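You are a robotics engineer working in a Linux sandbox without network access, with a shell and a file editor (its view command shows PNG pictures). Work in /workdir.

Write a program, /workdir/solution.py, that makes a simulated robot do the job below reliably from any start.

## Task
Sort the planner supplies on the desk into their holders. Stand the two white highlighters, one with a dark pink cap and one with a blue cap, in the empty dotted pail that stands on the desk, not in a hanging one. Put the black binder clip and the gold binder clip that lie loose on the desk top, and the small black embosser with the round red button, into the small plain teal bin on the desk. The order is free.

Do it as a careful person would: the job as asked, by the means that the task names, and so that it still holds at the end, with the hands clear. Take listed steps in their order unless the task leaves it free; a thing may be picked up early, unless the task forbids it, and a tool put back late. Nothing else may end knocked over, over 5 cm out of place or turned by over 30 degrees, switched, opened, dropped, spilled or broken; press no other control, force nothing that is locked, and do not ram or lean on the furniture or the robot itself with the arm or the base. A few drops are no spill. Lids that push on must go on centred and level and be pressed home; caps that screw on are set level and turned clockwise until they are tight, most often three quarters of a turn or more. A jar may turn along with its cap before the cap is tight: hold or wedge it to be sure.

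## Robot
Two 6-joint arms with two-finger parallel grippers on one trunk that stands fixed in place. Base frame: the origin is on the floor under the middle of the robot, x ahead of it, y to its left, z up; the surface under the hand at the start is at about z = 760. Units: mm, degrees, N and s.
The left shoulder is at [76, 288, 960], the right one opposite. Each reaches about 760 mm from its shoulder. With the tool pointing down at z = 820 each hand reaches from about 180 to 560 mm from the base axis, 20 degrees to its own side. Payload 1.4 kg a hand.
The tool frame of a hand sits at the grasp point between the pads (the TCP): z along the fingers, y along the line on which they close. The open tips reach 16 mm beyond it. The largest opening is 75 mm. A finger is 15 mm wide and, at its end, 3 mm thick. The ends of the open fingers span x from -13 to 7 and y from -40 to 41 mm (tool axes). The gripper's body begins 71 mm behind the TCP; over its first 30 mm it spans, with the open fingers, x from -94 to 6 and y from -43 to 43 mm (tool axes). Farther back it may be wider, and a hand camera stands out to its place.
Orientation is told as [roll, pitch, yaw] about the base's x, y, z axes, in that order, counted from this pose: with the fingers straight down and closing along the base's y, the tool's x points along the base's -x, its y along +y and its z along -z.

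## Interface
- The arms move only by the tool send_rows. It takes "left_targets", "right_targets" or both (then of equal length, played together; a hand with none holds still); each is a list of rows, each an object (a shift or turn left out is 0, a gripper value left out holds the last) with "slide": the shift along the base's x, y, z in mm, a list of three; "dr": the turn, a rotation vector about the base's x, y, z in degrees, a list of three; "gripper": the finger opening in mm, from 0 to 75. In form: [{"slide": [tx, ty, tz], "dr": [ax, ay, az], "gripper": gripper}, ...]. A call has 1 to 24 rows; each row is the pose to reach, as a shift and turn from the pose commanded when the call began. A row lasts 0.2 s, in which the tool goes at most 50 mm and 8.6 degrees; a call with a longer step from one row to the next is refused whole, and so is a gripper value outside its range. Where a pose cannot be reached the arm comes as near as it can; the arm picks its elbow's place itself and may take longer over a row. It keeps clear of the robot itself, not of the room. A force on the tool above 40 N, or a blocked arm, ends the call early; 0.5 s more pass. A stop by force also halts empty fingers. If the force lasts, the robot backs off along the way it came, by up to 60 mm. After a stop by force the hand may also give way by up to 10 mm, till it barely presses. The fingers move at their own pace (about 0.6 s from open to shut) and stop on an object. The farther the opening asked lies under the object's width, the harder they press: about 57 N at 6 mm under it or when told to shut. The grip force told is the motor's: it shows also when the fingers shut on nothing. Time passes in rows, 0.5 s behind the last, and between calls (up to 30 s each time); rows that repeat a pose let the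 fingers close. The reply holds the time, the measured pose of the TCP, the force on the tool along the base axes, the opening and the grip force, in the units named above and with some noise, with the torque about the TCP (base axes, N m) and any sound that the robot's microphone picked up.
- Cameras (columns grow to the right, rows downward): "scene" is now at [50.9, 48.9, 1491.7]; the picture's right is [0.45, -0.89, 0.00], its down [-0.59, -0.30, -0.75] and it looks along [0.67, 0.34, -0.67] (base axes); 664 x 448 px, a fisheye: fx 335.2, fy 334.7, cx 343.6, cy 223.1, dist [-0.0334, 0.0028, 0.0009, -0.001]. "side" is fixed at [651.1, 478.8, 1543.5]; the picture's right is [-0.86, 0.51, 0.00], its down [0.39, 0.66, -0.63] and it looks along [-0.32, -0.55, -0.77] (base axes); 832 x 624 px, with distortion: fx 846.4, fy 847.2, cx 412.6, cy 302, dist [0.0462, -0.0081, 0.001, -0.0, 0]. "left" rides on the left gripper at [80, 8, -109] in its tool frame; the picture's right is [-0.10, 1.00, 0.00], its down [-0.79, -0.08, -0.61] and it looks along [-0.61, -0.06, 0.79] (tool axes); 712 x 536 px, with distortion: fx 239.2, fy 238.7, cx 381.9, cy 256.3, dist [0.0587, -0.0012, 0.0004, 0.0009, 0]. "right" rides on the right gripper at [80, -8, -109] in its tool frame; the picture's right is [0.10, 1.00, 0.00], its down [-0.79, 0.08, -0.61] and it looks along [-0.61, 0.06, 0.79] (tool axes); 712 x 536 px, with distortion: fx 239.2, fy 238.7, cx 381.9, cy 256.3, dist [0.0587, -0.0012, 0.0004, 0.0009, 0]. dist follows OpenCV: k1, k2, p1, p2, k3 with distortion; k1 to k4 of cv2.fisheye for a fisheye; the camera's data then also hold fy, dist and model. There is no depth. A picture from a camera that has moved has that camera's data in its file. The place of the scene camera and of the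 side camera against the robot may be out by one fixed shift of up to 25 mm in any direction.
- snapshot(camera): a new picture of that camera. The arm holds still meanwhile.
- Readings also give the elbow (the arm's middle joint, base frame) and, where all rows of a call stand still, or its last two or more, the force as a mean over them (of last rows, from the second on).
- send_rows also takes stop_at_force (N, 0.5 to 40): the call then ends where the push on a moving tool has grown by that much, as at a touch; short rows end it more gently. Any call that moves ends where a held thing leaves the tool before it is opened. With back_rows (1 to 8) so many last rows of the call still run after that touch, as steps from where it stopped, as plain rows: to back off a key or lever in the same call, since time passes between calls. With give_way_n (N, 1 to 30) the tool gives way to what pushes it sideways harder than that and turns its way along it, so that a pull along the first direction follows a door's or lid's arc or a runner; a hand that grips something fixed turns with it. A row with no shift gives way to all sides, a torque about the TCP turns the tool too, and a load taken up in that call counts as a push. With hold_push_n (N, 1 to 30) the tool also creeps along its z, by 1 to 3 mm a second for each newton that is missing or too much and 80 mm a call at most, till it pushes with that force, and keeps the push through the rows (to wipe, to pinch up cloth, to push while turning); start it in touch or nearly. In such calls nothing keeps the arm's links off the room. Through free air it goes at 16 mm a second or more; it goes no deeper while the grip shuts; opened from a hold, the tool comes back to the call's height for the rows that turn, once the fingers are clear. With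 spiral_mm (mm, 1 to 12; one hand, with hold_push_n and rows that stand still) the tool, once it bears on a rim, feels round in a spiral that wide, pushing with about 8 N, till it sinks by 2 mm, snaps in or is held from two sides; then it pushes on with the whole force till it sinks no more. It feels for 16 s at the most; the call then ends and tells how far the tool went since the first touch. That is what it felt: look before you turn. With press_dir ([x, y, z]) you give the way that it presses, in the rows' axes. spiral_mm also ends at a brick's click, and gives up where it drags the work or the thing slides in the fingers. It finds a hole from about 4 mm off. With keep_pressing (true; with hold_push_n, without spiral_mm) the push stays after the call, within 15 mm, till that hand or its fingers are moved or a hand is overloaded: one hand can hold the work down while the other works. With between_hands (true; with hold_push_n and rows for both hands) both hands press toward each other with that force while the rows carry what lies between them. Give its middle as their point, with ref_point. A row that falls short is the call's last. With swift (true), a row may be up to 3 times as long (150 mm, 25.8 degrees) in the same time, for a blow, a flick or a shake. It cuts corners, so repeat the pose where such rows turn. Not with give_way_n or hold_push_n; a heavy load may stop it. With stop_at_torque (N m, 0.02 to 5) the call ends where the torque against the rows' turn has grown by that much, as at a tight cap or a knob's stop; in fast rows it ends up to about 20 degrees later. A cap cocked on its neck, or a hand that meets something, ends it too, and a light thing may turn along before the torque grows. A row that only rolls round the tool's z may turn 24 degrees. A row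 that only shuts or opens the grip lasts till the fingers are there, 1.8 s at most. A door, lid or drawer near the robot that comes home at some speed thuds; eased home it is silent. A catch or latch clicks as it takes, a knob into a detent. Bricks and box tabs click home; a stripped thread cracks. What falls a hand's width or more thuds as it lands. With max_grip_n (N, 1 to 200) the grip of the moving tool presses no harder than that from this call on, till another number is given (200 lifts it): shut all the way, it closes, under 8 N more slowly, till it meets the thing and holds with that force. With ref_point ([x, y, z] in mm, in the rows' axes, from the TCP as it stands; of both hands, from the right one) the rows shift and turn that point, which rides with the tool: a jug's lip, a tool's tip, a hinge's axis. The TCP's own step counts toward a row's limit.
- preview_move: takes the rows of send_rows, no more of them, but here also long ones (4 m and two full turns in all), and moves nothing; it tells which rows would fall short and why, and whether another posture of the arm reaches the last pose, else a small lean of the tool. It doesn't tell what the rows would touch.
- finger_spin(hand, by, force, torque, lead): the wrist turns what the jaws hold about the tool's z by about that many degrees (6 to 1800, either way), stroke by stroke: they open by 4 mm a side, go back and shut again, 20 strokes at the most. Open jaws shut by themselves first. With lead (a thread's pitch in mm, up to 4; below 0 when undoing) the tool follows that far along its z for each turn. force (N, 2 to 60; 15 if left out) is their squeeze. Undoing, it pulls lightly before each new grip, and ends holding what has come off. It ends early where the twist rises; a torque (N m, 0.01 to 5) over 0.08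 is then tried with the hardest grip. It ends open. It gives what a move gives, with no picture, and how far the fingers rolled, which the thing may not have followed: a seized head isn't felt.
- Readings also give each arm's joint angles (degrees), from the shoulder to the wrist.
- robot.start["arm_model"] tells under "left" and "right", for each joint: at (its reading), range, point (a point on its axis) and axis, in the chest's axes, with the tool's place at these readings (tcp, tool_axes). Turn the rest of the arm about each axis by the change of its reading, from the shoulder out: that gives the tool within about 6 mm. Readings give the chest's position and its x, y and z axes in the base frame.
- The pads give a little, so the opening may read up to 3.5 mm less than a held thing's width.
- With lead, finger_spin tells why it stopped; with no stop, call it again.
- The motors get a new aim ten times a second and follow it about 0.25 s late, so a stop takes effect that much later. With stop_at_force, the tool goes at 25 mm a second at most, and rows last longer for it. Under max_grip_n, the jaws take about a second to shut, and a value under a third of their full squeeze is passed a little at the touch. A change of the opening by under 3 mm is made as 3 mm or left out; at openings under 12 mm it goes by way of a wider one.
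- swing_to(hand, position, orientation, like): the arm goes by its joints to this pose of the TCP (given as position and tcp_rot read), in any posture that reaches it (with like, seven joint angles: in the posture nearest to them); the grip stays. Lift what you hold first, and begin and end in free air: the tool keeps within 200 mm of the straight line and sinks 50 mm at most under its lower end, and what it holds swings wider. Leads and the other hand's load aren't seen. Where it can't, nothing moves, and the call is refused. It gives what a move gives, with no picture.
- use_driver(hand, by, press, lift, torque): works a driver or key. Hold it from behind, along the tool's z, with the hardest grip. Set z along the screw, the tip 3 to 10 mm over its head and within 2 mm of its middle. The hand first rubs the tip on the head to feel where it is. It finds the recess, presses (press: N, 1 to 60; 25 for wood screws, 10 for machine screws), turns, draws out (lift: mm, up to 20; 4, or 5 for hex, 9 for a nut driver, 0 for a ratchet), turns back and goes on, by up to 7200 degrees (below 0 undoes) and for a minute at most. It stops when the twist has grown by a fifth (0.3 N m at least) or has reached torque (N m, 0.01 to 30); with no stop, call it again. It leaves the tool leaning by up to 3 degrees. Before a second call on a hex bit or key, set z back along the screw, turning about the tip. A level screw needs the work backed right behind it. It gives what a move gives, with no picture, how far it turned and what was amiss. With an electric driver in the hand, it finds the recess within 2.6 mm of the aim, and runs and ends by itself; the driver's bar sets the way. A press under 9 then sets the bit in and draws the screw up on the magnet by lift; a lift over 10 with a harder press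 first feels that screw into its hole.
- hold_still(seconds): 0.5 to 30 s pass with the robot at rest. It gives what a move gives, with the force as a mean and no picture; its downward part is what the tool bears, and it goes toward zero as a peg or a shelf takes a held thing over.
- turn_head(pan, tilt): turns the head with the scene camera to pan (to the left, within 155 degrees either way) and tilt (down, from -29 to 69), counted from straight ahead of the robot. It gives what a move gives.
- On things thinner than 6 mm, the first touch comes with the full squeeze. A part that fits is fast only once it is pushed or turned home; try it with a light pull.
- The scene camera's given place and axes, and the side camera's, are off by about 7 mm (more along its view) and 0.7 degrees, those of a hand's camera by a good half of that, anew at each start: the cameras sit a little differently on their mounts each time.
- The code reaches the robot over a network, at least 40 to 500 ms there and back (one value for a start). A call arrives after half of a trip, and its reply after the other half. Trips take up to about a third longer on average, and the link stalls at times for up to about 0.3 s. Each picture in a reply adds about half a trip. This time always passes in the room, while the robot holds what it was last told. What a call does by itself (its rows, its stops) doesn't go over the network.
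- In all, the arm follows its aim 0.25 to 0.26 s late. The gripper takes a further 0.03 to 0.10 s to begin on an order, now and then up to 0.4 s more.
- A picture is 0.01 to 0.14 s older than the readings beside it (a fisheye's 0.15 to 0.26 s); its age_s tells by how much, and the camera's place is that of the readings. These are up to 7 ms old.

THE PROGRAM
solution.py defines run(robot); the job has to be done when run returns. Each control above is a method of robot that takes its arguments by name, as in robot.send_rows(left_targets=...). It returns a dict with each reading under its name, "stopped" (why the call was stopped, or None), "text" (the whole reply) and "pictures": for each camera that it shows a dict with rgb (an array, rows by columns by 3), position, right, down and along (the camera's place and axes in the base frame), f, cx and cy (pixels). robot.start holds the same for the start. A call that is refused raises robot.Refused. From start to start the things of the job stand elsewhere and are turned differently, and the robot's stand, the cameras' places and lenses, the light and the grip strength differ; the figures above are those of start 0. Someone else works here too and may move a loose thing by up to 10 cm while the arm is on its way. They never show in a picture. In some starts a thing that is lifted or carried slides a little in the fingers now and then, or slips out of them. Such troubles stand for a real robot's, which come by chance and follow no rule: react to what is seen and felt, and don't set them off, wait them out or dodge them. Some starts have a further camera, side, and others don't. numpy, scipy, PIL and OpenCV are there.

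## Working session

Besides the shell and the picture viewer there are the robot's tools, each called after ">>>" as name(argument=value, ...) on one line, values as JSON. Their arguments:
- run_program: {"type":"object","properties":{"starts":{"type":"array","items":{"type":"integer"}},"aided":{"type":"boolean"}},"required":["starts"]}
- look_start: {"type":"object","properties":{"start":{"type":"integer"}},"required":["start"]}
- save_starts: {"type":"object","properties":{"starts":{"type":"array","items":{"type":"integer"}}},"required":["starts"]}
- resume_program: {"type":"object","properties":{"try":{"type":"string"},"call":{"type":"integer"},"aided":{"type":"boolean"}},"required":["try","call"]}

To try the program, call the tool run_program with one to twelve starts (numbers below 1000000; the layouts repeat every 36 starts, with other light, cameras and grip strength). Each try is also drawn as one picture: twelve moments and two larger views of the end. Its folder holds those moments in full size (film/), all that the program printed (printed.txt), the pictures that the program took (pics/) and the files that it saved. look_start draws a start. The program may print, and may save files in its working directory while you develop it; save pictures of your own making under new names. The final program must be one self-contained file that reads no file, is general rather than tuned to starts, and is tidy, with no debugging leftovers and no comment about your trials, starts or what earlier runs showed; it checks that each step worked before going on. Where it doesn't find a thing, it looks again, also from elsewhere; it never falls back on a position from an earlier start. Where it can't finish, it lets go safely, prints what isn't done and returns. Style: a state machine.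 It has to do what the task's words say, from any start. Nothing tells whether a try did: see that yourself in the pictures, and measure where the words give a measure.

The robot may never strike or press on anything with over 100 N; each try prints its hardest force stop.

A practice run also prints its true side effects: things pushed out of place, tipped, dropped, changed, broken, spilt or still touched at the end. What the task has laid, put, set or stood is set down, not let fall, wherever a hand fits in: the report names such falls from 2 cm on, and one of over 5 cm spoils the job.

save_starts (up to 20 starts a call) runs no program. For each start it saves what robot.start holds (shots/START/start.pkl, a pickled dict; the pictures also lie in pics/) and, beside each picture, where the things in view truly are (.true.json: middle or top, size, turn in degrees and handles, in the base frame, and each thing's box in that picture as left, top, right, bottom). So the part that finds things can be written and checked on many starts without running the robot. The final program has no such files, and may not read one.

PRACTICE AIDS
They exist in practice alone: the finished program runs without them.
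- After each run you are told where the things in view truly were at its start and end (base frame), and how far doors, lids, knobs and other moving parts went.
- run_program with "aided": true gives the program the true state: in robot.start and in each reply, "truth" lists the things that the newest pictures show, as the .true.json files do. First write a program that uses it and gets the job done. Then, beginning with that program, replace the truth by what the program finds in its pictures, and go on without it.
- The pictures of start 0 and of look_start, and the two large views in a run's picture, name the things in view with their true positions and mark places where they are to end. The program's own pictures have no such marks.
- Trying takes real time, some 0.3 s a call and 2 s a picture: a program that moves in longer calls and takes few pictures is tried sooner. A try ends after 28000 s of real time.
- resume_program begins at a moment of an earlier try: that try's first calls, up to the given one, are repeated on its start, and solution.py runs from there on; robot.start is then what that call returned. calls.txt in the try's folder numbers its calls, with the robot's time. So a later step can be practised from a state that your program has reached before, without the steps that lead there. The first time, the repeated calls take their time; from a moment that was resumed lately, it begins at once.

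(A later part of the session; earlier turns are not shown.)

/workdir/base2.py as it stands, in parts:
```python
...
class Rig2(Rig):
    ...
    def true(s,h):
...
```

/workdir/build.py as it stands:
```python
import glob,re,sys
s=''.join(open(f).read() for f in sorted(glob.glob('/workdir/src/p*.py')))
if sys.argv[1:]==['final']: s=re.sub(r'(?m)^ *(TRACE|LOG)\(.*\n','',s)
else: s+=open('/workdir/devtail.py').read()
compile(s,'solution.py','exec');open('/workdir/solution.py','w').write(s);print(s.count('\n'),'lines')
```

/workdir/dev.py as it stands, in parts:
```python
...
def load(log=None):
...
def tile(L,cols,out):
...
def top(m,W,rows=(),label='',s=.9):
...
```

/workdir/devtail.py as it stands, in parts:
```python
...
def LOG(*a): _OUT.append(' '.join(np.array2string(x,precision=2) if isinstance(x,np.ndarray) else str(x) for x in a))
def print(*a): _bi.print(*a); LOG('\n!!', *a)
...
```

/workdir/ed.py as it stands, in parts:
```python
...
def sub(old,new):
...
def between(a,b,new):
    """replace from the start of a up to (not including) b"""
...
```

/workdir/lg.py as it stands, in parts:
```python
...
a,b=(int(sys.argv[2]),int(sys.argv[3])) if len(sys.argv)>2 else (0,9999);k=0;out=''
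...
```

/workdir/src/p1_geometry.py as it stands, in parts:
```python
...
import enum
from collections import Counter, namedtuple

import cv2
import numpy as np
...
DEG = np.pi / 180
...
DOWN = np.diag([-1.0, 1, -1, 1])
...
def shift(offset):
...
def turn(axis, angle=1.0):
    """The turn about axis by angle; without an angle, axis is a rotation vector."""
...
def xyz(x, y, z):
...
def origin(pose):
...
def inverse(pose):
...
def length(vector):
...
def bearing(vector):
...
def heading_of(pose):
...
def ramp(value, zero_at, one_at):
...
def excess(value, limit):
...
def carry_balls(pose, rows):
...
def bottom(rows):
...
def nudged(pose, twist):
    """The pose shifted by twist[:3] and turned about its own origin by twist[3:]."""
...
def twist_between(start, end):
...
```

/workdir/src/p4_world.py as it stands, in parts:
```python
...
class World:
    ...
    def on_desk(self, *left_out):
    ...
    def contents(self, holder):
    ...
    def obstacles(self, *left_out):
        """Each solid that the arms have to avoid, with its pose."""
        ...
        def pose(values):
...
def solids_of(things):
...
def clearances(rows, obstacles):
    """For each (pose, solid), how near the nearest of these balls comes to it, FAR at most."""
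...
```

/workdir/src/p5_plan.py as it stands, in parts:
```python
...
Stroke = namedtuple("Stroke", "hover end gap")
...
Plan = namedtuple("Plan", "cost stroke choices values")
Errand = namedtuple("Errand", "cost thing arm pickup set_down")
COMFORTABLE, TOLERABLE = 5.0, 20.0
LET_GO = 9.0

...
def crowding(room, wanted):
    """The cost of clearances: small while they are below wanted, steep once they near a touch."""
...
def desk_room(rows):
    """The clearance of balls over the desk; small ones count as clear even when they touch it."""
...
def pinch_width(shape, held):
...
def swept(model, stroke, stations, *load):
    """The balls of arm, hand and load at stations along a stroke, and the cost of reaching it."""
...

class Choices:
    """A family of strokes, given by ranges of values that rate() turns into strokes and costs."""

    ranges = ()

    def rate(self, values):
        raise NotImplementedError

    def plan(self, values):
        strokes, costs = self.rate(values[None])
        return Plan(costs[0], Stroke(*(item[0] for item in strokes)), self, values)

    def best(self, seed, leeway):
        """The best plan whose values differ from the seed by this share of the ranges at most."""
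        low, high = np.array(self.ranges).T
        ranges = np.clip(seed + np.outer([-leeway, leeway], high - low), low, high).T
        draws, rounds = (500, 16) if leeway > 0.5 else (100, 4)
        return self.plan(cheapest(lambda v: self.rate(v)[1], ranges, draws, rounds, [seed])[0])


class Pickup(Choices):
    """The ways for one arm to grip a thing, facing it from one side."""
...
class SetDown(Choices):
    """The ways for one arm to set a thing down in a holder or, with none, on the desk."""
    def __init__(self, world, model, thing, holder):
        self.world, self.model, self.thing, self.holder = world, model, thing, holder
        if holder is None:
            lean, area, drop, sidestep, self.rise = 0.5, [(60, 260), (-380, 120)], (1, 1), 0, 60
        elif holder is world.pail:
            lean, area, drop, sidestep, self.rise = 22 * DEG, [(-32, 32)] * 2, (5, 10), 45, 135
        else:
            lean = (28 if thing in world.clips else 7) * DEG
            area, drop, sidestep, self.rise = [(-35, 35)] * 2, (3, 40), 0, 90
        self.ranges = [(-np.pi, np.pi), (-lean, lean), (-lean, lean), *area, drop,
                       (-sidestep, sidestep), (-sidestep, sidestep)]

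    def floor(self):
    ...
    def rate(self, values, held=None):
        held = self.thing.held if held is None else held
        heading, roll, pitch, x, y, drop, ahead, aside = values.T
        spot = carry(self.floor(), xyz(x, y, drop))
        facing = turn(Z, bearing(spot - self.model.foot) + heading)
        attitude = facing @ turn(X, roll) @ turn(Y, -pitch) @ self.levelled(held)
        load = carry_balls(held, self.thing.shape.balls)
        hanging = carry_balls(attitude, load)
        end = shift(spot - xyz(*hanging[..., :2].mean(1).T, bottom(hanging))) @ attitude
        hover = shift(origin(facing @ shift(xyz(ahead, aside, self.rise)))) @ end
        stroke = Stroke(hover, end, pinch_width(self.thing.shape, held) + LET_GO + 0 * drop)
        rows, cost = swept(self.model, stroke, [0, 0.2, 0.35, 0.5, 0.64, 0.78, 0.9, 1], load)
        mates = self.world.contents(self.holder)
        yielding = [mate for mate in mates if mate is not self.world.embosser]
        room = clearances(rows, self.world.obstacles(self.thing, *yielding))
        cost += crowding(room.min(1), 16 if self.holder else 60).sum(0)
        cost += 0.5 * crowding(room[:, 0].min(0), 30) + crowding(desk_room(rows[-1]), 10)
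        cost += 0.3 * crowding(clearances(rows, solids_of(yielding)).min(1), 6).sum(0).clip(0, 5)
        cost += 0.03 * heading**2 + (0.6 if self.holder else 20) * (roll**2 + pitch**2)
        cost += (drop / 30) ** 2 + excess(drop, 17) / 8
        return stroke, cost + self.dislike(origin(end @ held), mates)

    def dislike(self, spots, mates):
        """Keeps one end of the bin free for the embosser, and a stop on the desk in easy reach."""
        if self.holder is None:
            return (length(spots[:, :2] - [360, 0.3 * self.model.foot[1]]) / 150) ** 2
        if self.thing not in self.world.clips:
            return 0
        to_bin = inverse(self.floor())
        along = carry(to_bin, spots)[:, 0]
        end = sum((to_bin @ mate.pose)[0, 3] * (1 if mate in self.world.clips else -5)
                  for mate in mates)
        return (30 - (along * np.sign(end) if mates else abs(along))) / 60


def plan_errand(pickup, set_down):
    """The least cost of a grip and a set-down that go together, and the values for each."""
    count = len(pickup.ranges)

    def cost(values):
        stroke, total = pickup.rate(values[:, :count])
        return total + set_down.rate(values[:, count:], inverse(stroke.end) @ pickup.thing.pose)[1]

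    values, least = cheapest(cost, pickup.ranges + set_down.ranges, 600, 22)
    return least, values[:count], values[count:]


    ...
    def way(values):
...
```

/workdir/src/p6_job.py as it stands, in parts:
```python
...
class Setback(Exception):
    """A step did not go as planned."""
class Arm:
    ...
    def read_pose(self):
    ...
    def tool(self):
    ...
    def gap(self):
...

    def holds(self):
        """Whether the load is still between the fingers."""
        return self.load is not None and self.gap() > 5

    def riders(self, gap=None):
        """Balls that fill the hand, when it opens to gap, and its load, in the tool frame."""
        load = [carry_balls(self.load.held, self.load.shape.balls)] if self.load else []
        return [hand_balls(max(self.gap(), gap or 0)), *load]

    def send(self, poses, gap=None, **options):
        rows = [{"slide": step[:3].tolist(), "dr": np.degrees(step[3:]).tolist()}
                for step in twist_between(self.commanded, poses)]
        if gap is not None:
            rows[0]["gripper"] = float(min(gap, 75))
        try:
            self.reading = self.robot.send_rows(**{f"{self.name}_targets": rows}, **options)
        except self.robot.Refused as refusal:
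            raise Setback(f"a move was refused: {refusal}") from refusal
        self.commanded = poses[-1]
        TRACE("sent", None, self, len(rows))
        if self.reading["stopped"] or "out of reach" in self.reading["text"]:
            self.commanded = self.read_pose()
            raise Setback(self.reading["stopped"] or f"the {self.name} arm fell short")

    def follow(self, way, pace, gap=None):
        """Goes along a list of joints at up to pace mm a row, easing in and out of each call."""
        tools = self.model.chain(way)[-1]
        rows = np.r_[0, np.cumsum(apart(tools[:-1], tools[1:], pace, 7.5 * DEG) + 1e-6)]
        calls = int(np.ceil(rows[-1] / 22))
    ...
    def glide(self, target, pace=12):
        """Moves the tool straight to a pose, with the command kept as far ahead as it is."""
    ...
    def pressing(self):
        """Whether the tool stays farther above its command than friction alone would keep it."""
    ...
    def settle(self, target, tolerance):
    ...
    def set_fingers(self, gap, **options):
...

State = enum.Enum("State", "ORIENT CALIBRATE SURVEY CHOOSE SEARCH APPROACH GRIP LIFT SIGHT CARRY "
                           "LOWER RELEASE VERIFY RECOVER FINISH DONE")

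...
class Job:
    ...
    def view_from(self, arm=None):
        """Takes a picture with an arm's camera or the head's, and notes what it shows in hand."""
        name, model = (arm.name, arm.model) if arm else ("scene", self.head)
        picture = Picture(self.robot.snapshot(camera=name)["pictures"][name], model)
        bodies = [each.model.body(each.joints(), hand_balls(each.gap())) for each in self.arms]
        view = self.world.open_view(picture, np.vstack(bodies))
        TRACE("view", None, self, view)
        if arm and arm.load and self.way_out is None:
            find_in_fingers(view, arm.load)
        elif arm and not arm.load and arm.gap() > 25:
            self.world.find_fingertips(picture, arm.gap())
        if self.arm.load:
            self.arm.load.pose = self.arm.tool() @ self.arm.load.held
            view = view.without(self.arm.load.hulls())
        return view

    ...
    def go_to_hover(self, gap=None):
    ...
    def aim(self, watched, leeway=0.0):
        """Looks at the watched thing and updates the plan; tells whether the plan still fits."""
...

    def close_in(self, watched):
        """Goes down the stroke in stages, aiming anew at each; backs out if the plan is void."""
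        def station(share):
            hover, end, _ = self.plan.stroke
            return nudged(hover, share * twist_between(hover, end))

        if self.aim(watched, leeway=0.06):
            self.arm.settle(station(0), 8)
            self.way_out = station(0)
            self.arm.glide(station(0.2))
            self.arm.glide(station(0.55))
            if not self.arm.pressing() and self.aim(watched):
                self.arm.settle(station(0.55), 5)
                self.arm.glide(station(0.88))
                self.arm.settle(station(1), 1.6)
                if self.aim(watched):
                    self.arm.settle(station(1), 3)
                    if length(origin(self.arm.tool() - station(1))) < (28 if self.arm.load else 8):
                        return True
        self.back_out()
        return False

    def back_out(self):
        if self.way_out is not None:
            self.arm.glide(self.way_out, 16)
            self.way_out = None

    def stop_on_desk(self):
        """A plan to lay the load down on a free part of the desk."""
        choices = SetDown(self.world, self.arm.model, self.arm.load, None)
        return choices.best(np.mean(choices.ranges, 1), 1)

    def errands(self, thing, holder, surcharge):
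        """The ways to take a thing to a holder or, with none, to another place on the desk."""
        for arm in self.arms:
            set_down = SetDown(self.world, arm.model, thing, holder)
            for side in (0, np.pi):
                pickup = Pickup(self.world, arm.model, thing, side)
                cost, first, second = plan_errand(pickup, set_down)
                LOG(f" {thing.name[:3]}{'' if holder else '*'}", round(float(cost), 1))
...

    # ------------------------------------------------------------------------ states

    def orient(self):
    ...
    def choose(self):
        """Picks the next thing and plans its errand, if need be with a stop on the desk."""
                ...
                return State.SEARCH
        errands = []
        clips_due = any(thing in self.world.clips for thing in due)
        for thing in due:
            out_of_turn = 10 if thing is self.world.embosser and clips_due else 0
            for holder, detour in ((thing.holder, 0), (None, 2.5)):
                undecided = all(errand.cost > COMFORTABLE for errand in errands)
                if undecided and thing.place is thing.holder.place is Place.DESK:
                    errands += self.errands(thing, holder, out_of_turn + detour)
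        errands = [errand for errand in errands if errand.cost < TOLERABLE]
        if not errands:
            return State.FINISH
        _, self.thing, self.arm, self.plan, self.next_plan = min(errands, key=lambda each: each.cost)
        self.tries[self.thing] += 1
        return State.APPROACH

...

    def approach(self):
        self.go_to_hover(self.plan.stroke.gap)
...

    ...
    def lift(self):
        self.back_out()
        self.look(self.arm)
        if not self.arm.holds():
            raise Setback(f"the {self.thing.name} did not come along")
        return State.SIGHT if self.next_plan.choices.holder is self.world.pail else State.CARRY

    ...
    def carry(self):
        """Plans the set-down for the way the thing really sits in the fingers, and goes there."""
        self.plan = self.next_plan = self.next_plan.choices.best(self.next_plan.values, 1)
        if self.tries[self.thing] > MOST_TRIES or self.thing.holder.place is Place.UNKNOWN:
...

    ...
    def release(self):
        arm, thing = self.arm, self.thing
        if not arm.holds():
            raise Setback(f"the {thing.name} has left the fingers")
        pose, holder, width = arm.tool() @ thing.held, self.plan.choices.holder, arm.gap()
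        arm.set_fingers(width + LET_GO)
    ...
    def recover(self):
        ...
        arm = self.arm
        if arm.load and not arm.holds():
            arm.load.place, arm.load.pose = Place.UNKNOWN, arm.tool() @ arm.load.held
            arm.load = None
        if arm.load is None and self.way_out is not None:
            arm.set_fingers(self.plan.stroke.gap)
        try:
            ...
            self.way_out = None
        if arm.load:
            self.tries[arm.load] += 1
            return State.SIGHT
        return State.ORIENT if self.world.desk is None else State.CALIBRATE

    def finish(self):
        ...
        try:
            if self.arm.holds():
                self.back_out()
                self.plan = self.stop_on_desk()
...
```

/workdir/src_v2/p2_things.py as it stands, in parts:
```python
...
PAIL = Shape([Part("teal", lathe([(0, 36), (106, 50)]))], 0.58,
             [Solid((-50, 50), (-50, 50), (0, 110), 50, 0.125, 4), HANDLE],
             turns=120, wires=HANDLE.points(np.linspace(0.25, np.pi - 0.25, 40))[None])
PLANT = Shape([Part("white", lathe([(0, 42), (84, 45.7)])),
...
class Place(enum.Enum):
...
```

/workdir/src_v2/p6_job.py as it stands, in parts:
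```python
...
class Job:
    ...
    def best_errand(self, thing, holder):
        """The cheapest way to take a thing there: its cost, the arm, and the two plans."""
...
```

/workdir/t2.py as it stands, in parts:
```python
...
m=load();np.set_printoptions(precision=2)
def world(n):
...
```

```bash
cd /workdir && python3 - <<'E'
from ed import *
sub('''class Choices:''','''def resting_lift(rows, things):
    """How far balls have to be raised to lie on top of these things instead of in them."""
    under = np.vstack([np.zeros(4)] + [carry_balls(each.pose, each.shape.balls) for each in things])
    offsets = under[:, :3] - rows[..., None, :3]
    overlap = excess((under[:, 3] + rows[..., None, 3]) ** 2, length(offsets[..., :2]) ** 2)
    return ((offsets[..., 2] + np.sqrt(overlap)) * (overlap > 0)).max((-2, -1))


class Choices:''')
between("        hanging = carry_balls(attitude, load)","def plan_errand",'''        hanging = carry_balls(attitude, load)
        grounded = shift(spot - xyz(*hanging[..., :2].mean(1).T, bottom(hanging))) @ attitude
        mates = self.world.contents(self.holder)
        pens = [mate for mate in mates if mate in self.world.pens]
        lift = resting_lift(carry_balls(grounded, load), [] if pens else mates)
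        end = shift(xyz(0, 0, lift + drop)) @ grounded
        hover = shift(origin(facing @ shift(xyz(ahead, aside, self.rise - 0.7 * lift)))) @ end
        stroke = Stroke(hover, end, pinch_width(self.thing.shape, held) + LET_GO + 0 * drop)
        stations = np.array([0, 0.2, 0.35, 0.5, 0.64, 0.78, 0.9, 1])
        rows, cost = swept(self.model, stroke, stations, load)
        yielding = [mate for mate in mates if mate is not self.world.embosser]
        room = clearances(rows, self.world.obstacles(self.thing, *yielding))
        room -= 5 * ramp(stations, 1.1, 0.6)[:, None]
        cost += crowding(room.min(1), 12 if self.holder else 55).sum(0)
        cost += 0.5 * crowding(room[:, 0].min(0), 25) + crowding(desk_room(rows[-1]), 10)
        cost += 0.3 * crowding(clearances(rows, solids_of(pens)).min(1), 6).sum(0).clip(0, 5)
        cost += 0.03 * heading**2 + (0.6 if self.holder else 20) * (roll**2 + pitch**2)
        cost += (drop / 25) ** 2 + excess(drop, 15) / 6 + lift / 16 + excess(lift, 36)
        return stroke, cost + self.dislike(spot, mates)

    def dislike(self, spots, mates):
        """Keeps a stop on the desk in easy reach, and the clips in the corners at one end."""
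        if self.holder is None:
            return (length(spots[:, :2] - [360, 0.3 * self.model.foot[1]]) / 150) ** 2
        if self.thing not in self.world.clips:
            return 0
        to_bin = inverse(self.floor())
        along, across, _ = carry(to_bin, spots).T
        end = sum((to_bin @ mate.pose)[0, 3] * (1 if mate in self.world.clips else -5)
                  for mate in mates)
        along = along * np.sign(end) if mates else abs(along)
        return excess(24, along) / 16 + excess(15, abs(across)) / 16


''')
sub("spot = carry(self.floor(), xyz(x, y, drop))","spot = carry(self.floor(), xyz(x, y, 0))")
sub("[(-35, 35)] * 2, (3, 40), 0, 90","[(-32, 32), (-24, 24)], (4, 40), 30, 90")
E
cat > t8.py <<'E'
from t2 import *
for n in map(int,sys.argv[1:]):
    J=world(n);out=f'{n:2d}'
    if J is None: continue
    W=J.world;J.supplies=J.supplies[:3]
    for t in W.things: J.searches[t]=2
    while J.choose() is m.State.APPROACH:
        t,a,p=J.thing,J.arm,J.plan;t.held=m.inverse(p.stroke.end)@t.pose;t.place=m.Place.HAND
        s=J.next_plan.choices.best(J.next_plan.values,1);load_=m.carry_balls(t.held,t.shape.balls)
        r1=m.clearances(m.swept(a.model,s.stroke,np.linspace(0,1,30),load_)[0],W.obstacles(t,*W.contents(t.holder))).min(0)
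        t.place=m.Place.HOLDER if s.choices.holder else m.Place.DESK;t.pose=s.stroke.end@t.held;lift=m.bottom(m.carry_balls(s.stroke.end,load_))-764-s.values[5]
        t.pose=m.shift([*t.pose[:2,3],764+lift if s.choices.holder else 760])@m.turn(m.Z,m.bearing(t.pose[:3,0]));v=s.values
        out+=f' |{t.name[:3]}{"" if s.choices.holder else "*"} {p.cost:.1f}>{s.cost:.1f} at{v[3]:.0f},{v[4]:.0f} lean{v[1]/m.DEG:.0f},{v[2]/m.DEG:.0f} d{v[5]:.0f} L{lift:.0f} r{r1[:22].min():.0f},{r1.min():.0f}'
    print(out,flush=True)
E
export OMP_NUM_THREADS=1; python3 t8.py 0 1 2 3 4 > /tmp/a.txt & python3 t8.py 5 6 7 8 12; wait; cat /tmp/a.txt
```

```text
 5 |gol 3.7>0.8 at-22,15 lean-4,-1 d10 L0 r10,5 |bla 0.1>1.0 at-16,-15 lean-11,28 d5 L0 r10,7 |emb 0.4>0.8 at13,0 lean3,7 d4 L8 r10,8
 6 |gol 0.5>0.9 at16,15 lean12,4 d4 L0 r9,6 |bla 0.4>1.5 at23,15 lean22,7 d7 L12 r8,5 |emb 0.6>1.0 at-6,-5 lean-7,7 d5 L14 r14,9
 7 |gol 0.5>0.9 at17,-15 lean-7,4 d8 L-0 r11,6 |bla 0.4>1.5 at21,-15 lean-2,-1 d4 L15 r10,7 |emb 0.6>1.4 at0,1 lean-5,-7 d4 L21 r15,12
 8 |gol 0.4>1.0 at14,15 lean11,6 d4 L0 r9,6 |bla 0.3>1.2 at17,-15 lean-8,27 d7 L-0 r9,5 |emb 0.5>0.8 at-3,2 lean3,6 d4 L11 r14,10
12 |gol 0.6>1.0 at-17,-14 lean9,10 d7 L0 r8,5 |bla 0.1>1.0 at-25,10 lean9,5 d10 L-0 r7,4 |emb 0.6>0.7 at4,-1 lean-5,-7 d7 L8 r14,10
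 0 |gol 0.2>0.9 at-16,-15 lean12,4 d4 L-0 r10,6 |bla 0.2>1.3 at-21,17 lean-24,28 d10 L1 r8,4 |emb 0.4>0.6 at-1,1 lean-5,7 d4 L9 r14,11
 1 |gol 0.3>0.9 at16,15 lean13,4 d4 L0 r10,7 |bla 0.1>1.9 at24,10 lean15,28 d8 L15 r9,6 |emb 0.9>1.0 at-14,-1 lean-7,3 d4 L10 r9,6
 2 |gol 0.4>0.9 at-19,14 lean-7,4 d8 L-0 r8,5 |bla 0.3>1.4 at-17,-15 lean-22,28 d11 L2 r11,5 |emb 0.2>0.8 at3,-0 lean5,7 d5 L10 r13,10
 3 |gol 0.0>1.0 at19,13 lean8,5 d4 L-0 r8,5 |bla 0.3>1.7 at23,-14 lean-7,28 d6 L13 r12,4 |emb 0.8>1.0 at-14,-1 lean5,-3 d6 L9 r9,6
 4 |gol 0.4>0.9 at17,15 lean13,6 d4 L-0 r11,7 |bla 0.4>1.5 at16,-10 lean-9,9 d9 L0 r8,4 |emb 0.9>0.7 at1,-0 lean7,7 d4 L9 r16,12
```

```bash
cd /workdir && python3 - <<'E'
from ed import *
between("    def dislike(self","def plan_errand",'''    def dislike(self, spots, mates):
        """Keeps a stop on the desk in easy reach, and clips and embosser at opposite ends."""
        if self.holder is None:
            return (length(spots[:, :2] - [360, 0.3 * self.model.foot[1]]) / 150) ** 2
        if self.holder is self.world.pail:
            return 0
        to_bin, clips = inverse(self.floor()), self.world.clips
        along, across, _ = carry(to_bin, spots).T
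        end = sum((to_bin @ mate.pose)[0, 3] * (1 if {mate, self.thing} == set(clips) else -5)
                  for mate in mates)
        off_end = excess(24, along * np.sign(end) if mates else abs(along))
        return (off_end + excess(15, abs(across)) if self.thing in clips else off_end - 10) / 16


''')
sub("lift / 16 + excess(lift, 36)","lift / 10 + excess(lift, 36)")
sub("draws, rounds = (500, 16) if leeway > 0.5 else (100, 4)","draws, rounds = (1500, 30) if leeway > 0.5 else (100, 4)")
E
export OMP_NUM_THREADS=1; python3 t8.py 0 1 2 3 4 > /tmp/a.txt & python3 t8.py 5 6 7 8 12; wait; cat /tmp/a.txt
```

```text
 5 |gol 3.7>0.7 at-22,15 lean-5,1 d7 L-0 r10,5 |bla 0.5>1.1 at-18,-13 lean-9,19 d5 L-0 r8,4 |emb 0.7>0.7 at16,-4 lean7,-3 d10 L1 r9,4
 6 |gol 0.5>1.0 at16,-15 lean-11,3 d4 L0 r10,6 |bla 0.6>1.1 at13,17 lean4,-4 d6 L0 r10,6 |emb 0.8>0.9 at-17,-4 lean-7,7 d7 L5 r7,4
 7 |gol 0.4>1.1 at-17,15 lean8,28 d4 L-0 r13,5 |bla 0.4>0.9 at-17,-15 lean7,4 d8 L-0 r9,6 |emb 0.9>1.3 at16,2 lean-1,-7 d11 L6 r11,4
 8 |gol 0.5>1.3 at16,-15 lean6,28 d11 L-0 r9,6 |bla 0.1>1.1 at18,14 lean10,14 d4 L-0 r10,4 |emb 0.8>1.6 at-10,-4 lean-7,6 d9 L7 r10,5
12 |gol 0.5>1.0 at18,-15 lean-8,5 d6 L-0 r9,5 |bla 0.1>1.2 at18,14 lean-8,28 d5 L0 r12,5 |emb 1.3>0.7 at-17,-2 lean-7,5 d12 L1 r10,4
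 0 |gol 0.2>0.9 at-16,-15 lean10,2 d4 L-0 r9,6 |bla 0.1>2.0 at-23,-15 lean-2,-1 d6 L15 r11,6 |emb 0.8>1.3 at16,3 lean-7,7 d8 L7 r8,4
 1 |gol 0.2>0.9 at-15,15 lean-11,2 d4 L-0 r11,7 |bla 0.6>1.1 at-24,-15 lean-3,0 d13 L2 r11,4 |emb 0.8>1.6 at7,4 lean-7,1 d4 L9 r13,8
 2 |gol 0.3>0.9 at20,15 lean5,2 d11 L-0 r9,5 |bla 0.3>1.2 at18,-14 lean9,26 d5 L-0 r11,4 |emb 0.5>1.0 at-15,3 lean5,-7 d10 L3 r9,4
 3 |gol 0.1>1.0 at19,-15 lean-20,23 d8 L-0 r9,5 |bla 0.5>1.1 at12,15 lean4,0 d5 L-0 r11,7 |emb 0.9>0.9 at-16,0 lean7,7 d5 L4 r9,4
 4 |gol 0.1>0.9 at-15,15 lean-9,1 d4 L-0 r11,6 |bla 0.4>0.8 at-24,-10 lean-10,-2 d6 L-0 r12,5 |emb 0.9>0.8 at16,-4 lean1,-7 d9 L3 r7,4
```

```bash
cd /workdir && python3 - <<'E'
from ed import *
sub("room -= 5 * ramp(stations, 1.1, 0.6)[:, None]","room -= 8 * ramp(stations, 1.1, 0.5)[:, None]")
between("    def holds(self):","    def riders(self","")
sub('''        if self.reading["stopped"] or "out of reach" in self.reading["text"]:
            self.commanded = self.read_pose()
            raise Setback(self.reading["stopped"] or f"the {self.name} arm fell short")
''','''        if self.reading["stopped"] or "out of reach" in self.reading["text"]:
            self.commanded = self.read_pose()
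            raise Setback(self.reading["stopped"] or f"the {self.name} arm fell short")
        if self.load and self.gap() < 5:
            lost, self.load = self.load, None
            lost.place, lost.pose = Place.UNKNOWN, self.tool() @ lost.held
            raise Setback(f"the {lost.name} has slipped out of the fingers")
''')
sub('''        if not self.arm.holds():
            raise Setback(f"the {self.thing.name} did not come along")
''','')
sub('''        if not arm.holds():
            raise Setback(f"the {thing.name} has left the fingers")
''','')
sub('''        if arm.load and not arm.holds():
            arm.load.place, arm.load.pose = Place.UNKNOWN, arm.tool() @ arm.load.held
            arm.load = None
        if arm.load is None and self.way_out is not None:
''','''        if arm.load:
            arm.set_fingers(0)
        elif self.way_out is not None:
''')
sub("            if self.arm.holds():\n","            if self.arm.load:\n")
E
export OMP_NUM_THREADS=1; python3 t8.py 0 1 2  > /tmp/a.txt & python3 t2.py 5 6 7; wait; cat /tmp/a.txt; python3 build.py; python3 rv.py 011_start43 104 106 120; grep -n "pic 1[012][0-9]" runs/011_start43/dev.txt | cut -c1-30 | tr '\n' ' '
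```

```text
 5 |gol l 3.7>0.9 d9 r3,5 |bla l 0.5>0.8 d9 r16,7 |emb l 0.7>0.7 d11 r43,4 |blu r 0.1>0.1 d6 r66,12 |pin r 0.2>0.4 d8 r15,10 
 6 |gol l 0.5>0.9 d7 r13,5 |bla l 0.8>0.9 d6 r9,5 |emb l 0.9>0.5 d6 r15,5 |blu l 0.1>0.2 d7 r13,11 |pin l 0.1>0.3 d8 r44,10 
 7 |gol r 0.4>1.3 d6 r15,5 |bla l 0.4>0.9 d10 r18,6 |emb l 0.8>1.0 d13 r26,4 |blu r 0.0>0.2 d5 r20,12 |pin r 0.1>0.3 d9 r31,11 
 0 |gol 0.5>0.9 at-16,-15 lean10,2 d4 L-0 r10,6 |bla 0.0>2.0 at-23,-15 lean-1,2 d7 L14 r11,6 |emb 0.3>1.5 at15,1 lean3,-2 d14 L7 r9,5
 1 |gol 0.2>0.9 at-15,15 lean-10,2 d4 L0 r11,7 |bla 0.2>2.0 at-24,15 lean4,-1 d7 L15 r10,6 |emb 1.0>1.1 at16,-4 lean1,7 d10 L5 r9,4
 2 |gol 0.3>0.9 at-21,15 lean-5,2 d11 L-0 r10,5 |bla 0.1>1.2 at-16,-15 lean-9,28 d5 L0 r11,5 |emb 0.4>0.9 at16,3 lean-4,7 d15 L1 r10,4
1613 lines
138:  pic 101 right: tips 0.83 148:  pic 106 right: held:embo 152:  pic 108 right: held:embo 155:  pic 111 right: bin 0.85  160:  pic 116 right: bin 0.77  170:  pic 121 scene: bin 0.98  175:  pic 124 right: tips 0.89 179:  pic 128 right: tips 0.83 Traceback (most recent call last):
  File "/workdir/rv.py", line 27, in <module>
    _,W0=R.world(n);M,W,v=R.view(n,'after')
         ~~~~~~~^^^
  File "/workdir/rv.py", line 12, in world
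    m=s.m;M,W=setup(m,s.start);st=s.by[n][when]
                                  ~~~~^^^
KeyError: 104
```

```bash
cd /workdir && python3 - <<'E'
from ed import *
sub('''def plan_errand(''','''class Shove(Choices):
    """The ways for shut fingers to push the pail a little, low down, out of a pickup's way."""

    ranges = [(-np.pi, np.pi), (-np.pi, np.pi), (0, 60 * DEG), (-45 * DEG, 45 * DEG), (12, 22)]
    distance = 32.0

    def __init__(self, world, model, pickup):
        self.world, self.model = world, model
        self.moved = [world.pail, *world.contents(world.pail)]
        self.needed = np.vstack(swept(pickup.choices.model, pickup.stroke, [0, 0.5, 1])[0])

    def called_for(self):
        return clearances(self.needed, solids_of(self.moved)).min() < 3

    def rate(self, values):
        course, heading, pitch, roll, height = values.T
        pail, along = self.world.pail.pose, xyz(np.cos(course), np.sin(course), 0)
        push = shift(self.distance * along)
        end = (push @ shift(origin(pail) - 41 * along + xyz(0, 0, height)) @ turn(Z, heading)
               @ turn(X, roll) @ turn(Y, -pitch) @ DOWN @ shift(-14 * Z))
        stroke = Stroke(shift(45 * Z - 100 * along) @ end, end, 0 * course)
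        rows, cost = swept(self.model, stroke, [0, 0.3, 0.65, 1])
        others = self.world.obstacles(*self.moved)
        tops = [(pail, PAIL.solids[0]._replace(z=(55, 110))), *solids_of(self.moved)[1:]]
        for movers, solids, wanted in ((np.hstack(rows), others, 25),
                                       (carry_balls(push @ pail, PAIL.balls), others, 15),
                                       (carry_balls(inverse(push), rows[-1]), tops, 15),
                                       (carry_balls(inverse(push), self.needed), tops, 40)):
            cost += crowding(clearances(movers, solids), wanted).sum(0)
        return stroke, cost + crowding(desk_room(rows[-1]), 20)


def plan_errand(''')
sub('''             turns=120, wires''','''             np.array([[0, 0, 15, 39], [0, 0, 85, 50]]),
             turns=120, wires''')
sub('"ORIENT CALIBRATE SURVEY CHOOSE SEARCH APPROACH GRIP LIFT SIGHT CARRY "\n                           "LOWER','"ORIENT CALIBRATE SURVEY CHOOSE SEARCH SHOVE APPROACH GRIP LIFT SIGHT "\n                           "CARRY LOWER')
between("        errands = []\n        clips_due","        errands = [errand for errand in errands if errand.cost < TOLERABLE]",'''        errands = []
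        clips_due = any(thing in self.world.clips for thing in due)
        for thing in due:
            if thing.place is thing.holder.place is Place.DESK:
                out_of_turn = 10 if thing is self.world.embosser and clips_due else 0
                errands.append(self.best_errand(thing, thing.holder, out_of_turn))
                if errands[-1].cost > COMFORTABLE:
                    errands.append(self.best_errand(thing, None, out_of_turn + 2.5))
                if errands[-1].cost < COMFORTABLE:
                    break
                if errands[-1].pickup.cost > 2 * COMFORTABLE and self.plan_shove(errands[-1].pickup):
                    return State.SHOVE
''')
between("    def errands(self","    # ------------------------------------------------------------------------ states",'''    def best_errand(self, thing, holder, surcharge):
        """The best way to take a thing to a holder or, with none, to another place on the desk."""
        errands = []
        for arm in self.arms:
            set_down = SetDown(self.world, arm.model, thing, holder)
            for side in (0, np.pi):
                pickup = Pickup(self.world, arm.model, thing, side)
                cost, first, second = plan_errand(pickup, set_down)
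                LOG(f" {thing.name[:3]}{'' if holder else '*'}", round(float(cost), 1))
                errands.append(Errand(cost + surcharge, thing, arm, pickup.plan(first),
                                      Plan(cost, None, set_down, second)))
        return min(errands, key=BY_COST)

    def plan_shove(self, pickup):
        """Plans to push the pail out of a pickup's way, once in the job; tells whether it will."""
        shoves = {Shove(self.world, arm.model, pickup): arm for arm in self.arms}
        plans = [shove.best() for shove in shoves
                 if shove.called_for() and not self.tries[self.world.pail]]
        LOG(" shove", [round(float(plan.cost), 1) for plan in plans])
        if all(plan.cost > 2 * COMFORTABLE for plan in plans):
            return False
        self.plan = min(plans, key=BY_COST)
        self.arm = shoves[self.plan.choices]
        return True

''')
sub("min(errands, key=lambda each: each.cost)","min(errands, key=BY_COST)")
sub("COMFORTABLE, TOLERABLE = 5.0, 20.0\n",'BY_COST = attrgetter("cost")\nCOMFORTABLE, TOLERABLE = 5.0, 20.0\n')
sub("from collections import Counter, namedtuple\n","from collections import Counter, namedtuple\nfrom operator import attrgetter\n")
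sub('''    def best(self, seed, leeway):''','''    def best(self, seed=None, leeway=1.0):''')
sub('''        low, high = np.array(self.ranges).T
''','''        low, high = np.array(self.ranges).T
        seed = (low + high) / 2 if seed is None else seed
''')
sub('''        choices = SetDown(self.world, self.arm.model, self.arm.load, None)
        return choices.best(np.mean(choices.ranges, 1), 1)
''','''        return SetDown(self.world, self.arm.model, self.arm.load, None).best()
''')
sub("best(self.next_plan.values, 1)","best(self.next_plan.values)")
sub('''    def approach(self):''','''    def shove(self):
        self.go_to_hover(self.plan.stroke.gap)
        if self.aim(self.world.pail, leeway=0.02):
            self.tries[self.world.pail] += 1
            self.arm.settle(self.plan.stroke.hover, 4)
            self.way_out = self.plan.stroke.hover
            self.arm.glide(self.station(0.55))
            self.arm.glide(self.station(1), 5)
            self.back_out()
        return State.SURVEY

    def approach(self):''')
between("    def close_in(self","    def back_out",'''    def station(self, share):
        hover, end, _ = self.plan.stroke
        return nudged(hover, share * twist_between(hover, end))

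    def close_in(self, watched):
        """Goes down the stroke in stages, aiming anew at each; backs out if the plan is void."""
        arm = self.arm
        if self.aim(watched, leeway=0.06):
            arm.settle(self.station(0), 8)
            self.way_out = self.station(0)
            arm.glide(self.station(0.2))
            arm.glide(self.station(0.55))
            if not arm.pressing() and self.aim(watched):
                arm.settle(self.station(0.55), 5)
                arm.glide(self.station(0.88))
                arm.settle(self.station(1), 1.6)
                if self.aim(watched):
                    arm.settle(self.station(1), 3)
                    if length(origin(arm.tool() - self.station(1))) < (28 if arm.load else 8):
                        return True
        self.back_out()
        return False

''')
E
python3 - <<'E'
s=open('/workdir/t2.py').read()
s=s.replace("    while J.choose() is m.State.APPROACH:\n","""    while (state:=J.choose()) is not m.State.FINISH:
        if state is m.State.SHOVE:
            v=J.plan.values;out+=f' |SHOVE {J.arm.name} {J.plan.cost:.1f} {np.degrees(v[:4]).round()} {v[4]:.0f}';J.tries[W.pail]+=1
            cv2.imwrite('v/b.png',top(m,W,m.swept(J.arm.model,J.plan.stroke,[0,1])[0]))
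            W.pail.pose=m.shift([32*np.cos(v[0]),32*np.sin(v[0]),0])@W.pail.pose;continue
""")
open('/workdir/t2.py','w').write(s)
E
export OMP_NUM_THREADS=1; python3 t2.py 14 19 > /tmp/a.txt & python3 t2.py 20 20 20; wait; cat /tmp/a.txt
```

```text
20 |gol l 0.1>1.3 d7 r21,4 |bla l 0.2>1.0 d6 r17,6 |SHOVE right 1.1 [-88.  19.  46. -45.] 21 |blu l 1.4>0.4 d10 r8,11 |pin r 0.4>0.3 d9 r62,10 ['embD']
20 |gol l 0.2>1.2 d8 r22,4 |bla l 0.2>1.4 d5 r18,6 |SHOVE right 1.2 [-85.  20.  45. -45.] 20 |blu l 1.5>0.5 d8 r12,10 |pin r 0.3>0.3 d8 r69,11 ['embD']
20 |gol l 0.3>1.0 d8 r28,5 |bla l 0.2>1.0 d4 r19,7 |SHOVE left 5.2 [-89.  20.  46. -45.] 22 |blu r 1.2>0.5 d6 r9,9 |pin r 0.1>0.3 d7 r18,11 ['embD']
14 |gol l 0.1>1.0 d6 r19,4 |bla l 0.5>0.9 d4 r14,7 |blu l 0.1>0.2 d7 r26,12 |pin r 0.1>0.2 d6 r62,11 |emb* r 9.8>0.0 d1 r-1,64 |emb r 0.3>1.4 d9 r50,4 
19 |gol l 2.9>0.8 d6 r3,7 |bla l 0.6>1.2 d6 r29,7 |blu r 0.4>0.2 d7 r17,11 |pin r 0.5>1.7 d8 r65,11 |emb r 3.7>1.5 d4 r2,4 
```

```bash
cd /workdir && python3 lg.py 011_start50 | grep -E "emb" | cut -c1-220 | head -12; cat > t4.py <<'E'
from t2 import *
L=[]
for n,d in((20,(0,-32,0)),(20,(-32,0,0)),(20,(-23,-23,0)),(14,(0,0,0))):
    J=world(n);W=J.world;W.pail.pose=m.shift(d)@W.pail.pose
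    for t in W.clips+W.pens: t.place=m.Place.UNKNOWN
    print(n,d,round(m.heading_of(W.pail.pose)/m.DEG))
    names=list(m.FURNITURE)+['r']*4+[t.name for t in W.on_desk(W.embosser) for s in t.shape.solids];best=[]
    for roll in(15,40):
     for a in J.arms:
      for side in(0,np.pi):
        P=m.Pickup(W,a.model,W.embosser,side);P.ranges[2]=(-roll*m.DEG,roll*m.DEG);P.ranges[6]=(8,28)
        p=P.best();v,c=p.values,p.cost
        r=m.clearances(m.swept(a.model,p.stroke,np.linspace(0,1,9))[0],W.obstacles(W.embosser)).min(1)
        if c<25:print(' ',roll,a.name,side>0,round(c,1),(v/[m.DEG,m.DEG,m.DEG,1,1,m.DEG,1]).round(),[(k,round(float(x))) for k,x in zip(names,r) if x<5]);best.append((c,a,p))
    for c,a,p in sorted(best,key=lambda x:x[0])[:1]: L.append(top(m,W,[m.swept(a.model,p.stroke,[1])[0][0]],f'{n} {c:.1f}',1.1)[100:420,220:600])
tile(L,4,'v/b.png')
E
OMP_NUM_THREADS=1 python3 t4.py
```

```text
ORIENT None l . . |4S bin 0.00/1.01 pail 0.00/0.75 blue 0.00/1.05 pink 0.00/1.17 embos 0.00/0.86 gold 0.00/1.23 black 0.00/0.95
CALIBRATE None l . |21R embos 0.86(13)
CHOOSE black l emb 18.9 emb 27.9 emb 19.3 emb 10.6 emb* 17.5 emb* 10.8 emb* 21.8 emb* 10.2 blu 4.9 blu 1.2 blu 0.2 blu 0.2
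CHOOSE blue r emb 18.9 emb 18.7 emb 17.4 emb 9.8 emb* 17.7 emb* 12.0 emb* 26.7 emb* 8.5 pin 0.2 pin 0.2 pin 48.3 pin 3.0
CHOOSE pink l emb 23.3 emb 13.2 emb 25.3 emb 12.2 emb* 28.9 emb* 13.1 emb* 22.3 emb* 24.7
APPROACH embosser r . . |145R cost 10.4 10.05 . . |148R embos 0.84(12) cost 10.05 9.75 . . . |152R embos 0.71(14) cost 9.75 9.83
GRIP embosser r .
LIFT embosser r . |155R held:embos 0.44>0.78 [0.5 -0.3 5.3 0.1 2.8 0.6] plant 0.81(19)
CARRY embosser r cost 1.25 [-0.08 0.1 -0.12 -6.96 6.31 20.31 0. 0. ] .
LOWER embosser r |157R held:embos 0.68>0.78 [-4.1 -0. 4.2 0.1 -6.7 -0.7] cost 1.25 1.16 . . . |161R cost 1.16 1.16 . . . . |166R cost 1.16 1.17
RELEASE embosser r . .
VERIFY embosser r . |170R inside:embos 0.93
20 (0, -32, 0) 2
  15 left True 17.3 [-69.  62.   6.   0.  10.   1.   8.] [('hutch', 4), ('organiser', 5), ('pail', -4), ('pail', 4), ('plant', 0), ('plant', 3)]
  15 right True 16.5 [-68.  62.   7.   0.   8.   3.   8.] [('hutch', 3), ('organiser', 3), ('pail', -4), ('plant', 0), ('plant', 3)]
  40 left False 18.8 [-28.  -3.  25.   0.  10. -13.   8.] [('hutch', -1), ('pail', -6), ('plant', 3), ('plant', 3)]
  40 left True 18.2 [-78.  61.  13.   0.   5.   3.   8.] [('pail', -4), ('plant', -5), ('plant', 3)]
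  40 right False 22.2 [14.  9. 40.  0. 10. 24.  8.] [('hutch', 1), ('pail', -10), ('plant', 3)]
  40 right True 16.5 [-69.  62.   7.   0.   8.   2.   8.] [('hutch', 4), ('organiser', 4), ('pail', -5), ('plant', 0), ('plant', 3)]
20 (-32, 0, 0) 2
  15 right True 17.4 [-15.  46. -15.   0.   9.  -2.   8.] [('hutch', -2), ('organiser', -1), ('pail', 1), ('plant', 3)]
  40 right True 10.3 [ -3.  34. -23.   0.  10.  -7.   8.] [('hutch', -2), ('pail', 3), ('plant', 3)]
20 (-23, -23, 0) 2
  15 left False 25.0 [90. 60. 15.  0. 10.  0.  8.] [('pail', 1), ('plant', -11), ('plant', -3)]
  15 left True 14.8 [-80.  60.  14.   0.   7.   1.   8.] [('pail', 0), ('plant', -6), ('plant', 3)]
  15 right False 24.8 [90. 60. 15.  0. 10.  0.  8.] [('pail', 1), ('plant', -11), ('plant', -3)]
  15 right True 14.7 [-80.  60.  14.   0.   7.   1.   8.] [('pail', 0), ('plant', -5), ('plant', 3)]
  40 left False 23.8 [16. 28. 24.  0. 10. -2.  8.] [('hutch', -2), ('organiser', 3), ('pail', 3), ('plant', 4), ('plant', -10)]
  40 left True 14.8 [-80.  60.  14.   0.   7.   2.   8.] [('pail', 0), ('plant', -5), ('plant', 3)]
  40 right False 16.8 [90. 50. 27.  0.  8. -0.  8.] [('hutch', 3), ('organiser', 3), ('pail', -5), ('pail', 3), ('plant', -2)]
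  40 right True 10.7 [  2.  37. -26.   0.   9.   3.   8.] [('hutch', -2), ('organiser', 5), ('pail', 5), ('plant', 5)]
14 (0, 0, 0) 156
  15 left False 24.2 [90. 60. 15.  0. 10.  3.  8.] [('plant', -11), ('plant', -3)]
  15 left True 8.6 [-72.  61.   9.   0.  10.  22.   8.] [('pail', 5), ('plant', 0), ('plant', 5)]
  15 right False 24.1 [90. 60. 15.  0. 10.  3.  8.] [('plant', -11), ('plant', -3)]
  15 right True 8.5 [-72.  61.   9.   0.  10.  22.   8.] [('pail', 5), ('plant', 0)]
  40 left False 9.7 [-33.  -9.  23.   0.   6. -19.   8.] [('hutch', -2), ('pail', 2), ('plant', 3)]
  40 left True 8.6 [-85.  54.  27.   0.  10.   2.   8.] [('hutch', 4), ('organiser', 4), ('pail', 3), ('plant', 1)]
  40 right False 8.4 [47. 34. 35.  0. 10. 19.  8.] [('hutch', 2), ('organiser', 4), ('pail', 0), ('plant', 5), ('plant', 3)]
  40 right True 8.5 [-73.  61.  10.   0.  10.  19.   8.] [('plant', 0)]
```

View /workdir/v/b.png

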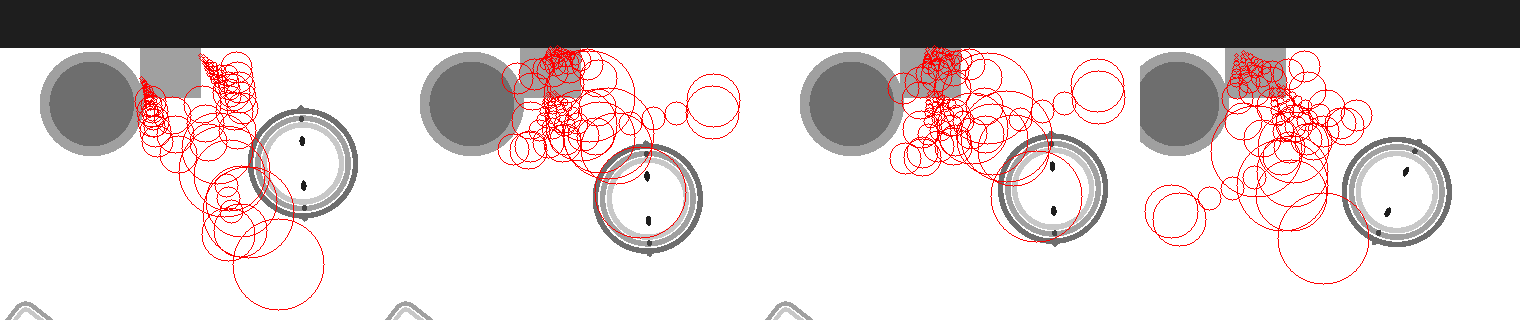

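```bash
cd /workdir && S=0.8 python3 rv.py 011_start50 145 152 && python3 - <<'E'
import cv2,numpy as np,json
a=cv2.imread('v/a.png');s=cv2.imread('shots/20/pics/000_side.png')
T=json.load(open('shots/20/pics/000_side.true.json'));T=T if isinstance(T,list) else T['things']
b=[t for t in T if 'pail' in t['name'] or 'succ' in t['name'] or 'embos' in t['name']];print([(t['name'],t['box']) for t in b])
c=cv2.imread('shots/20/pics/000_scene.png');T=json.load(open('shots/20/pics/000_scene.true.json'));T=T if isinstance(T,list) else T['things']
x=[t['box'] for t in T if t['name']=='flower embosser'][0];cx,cy=int(x[0]),int(x[1])
z=cv2.resize(c[max(cy-60,0):cy+70,cx-110:cx+120],None,fx=3,fy=3,interpolation=cv2.INTER_CUBIC)
o=np.zeros((a.shape[0]+z.shape[0],a.shape[1],3),np.uint8);o[:a.shape[0]]=a;o[a.shape[0]:,:z.shape[1]]=z;cv2.imwrite('v/a.png',o)
E
```

```text
Traceback (most recent call last):
  File "<stdin>", line 4, in <module>
KeyError: 'box'
```

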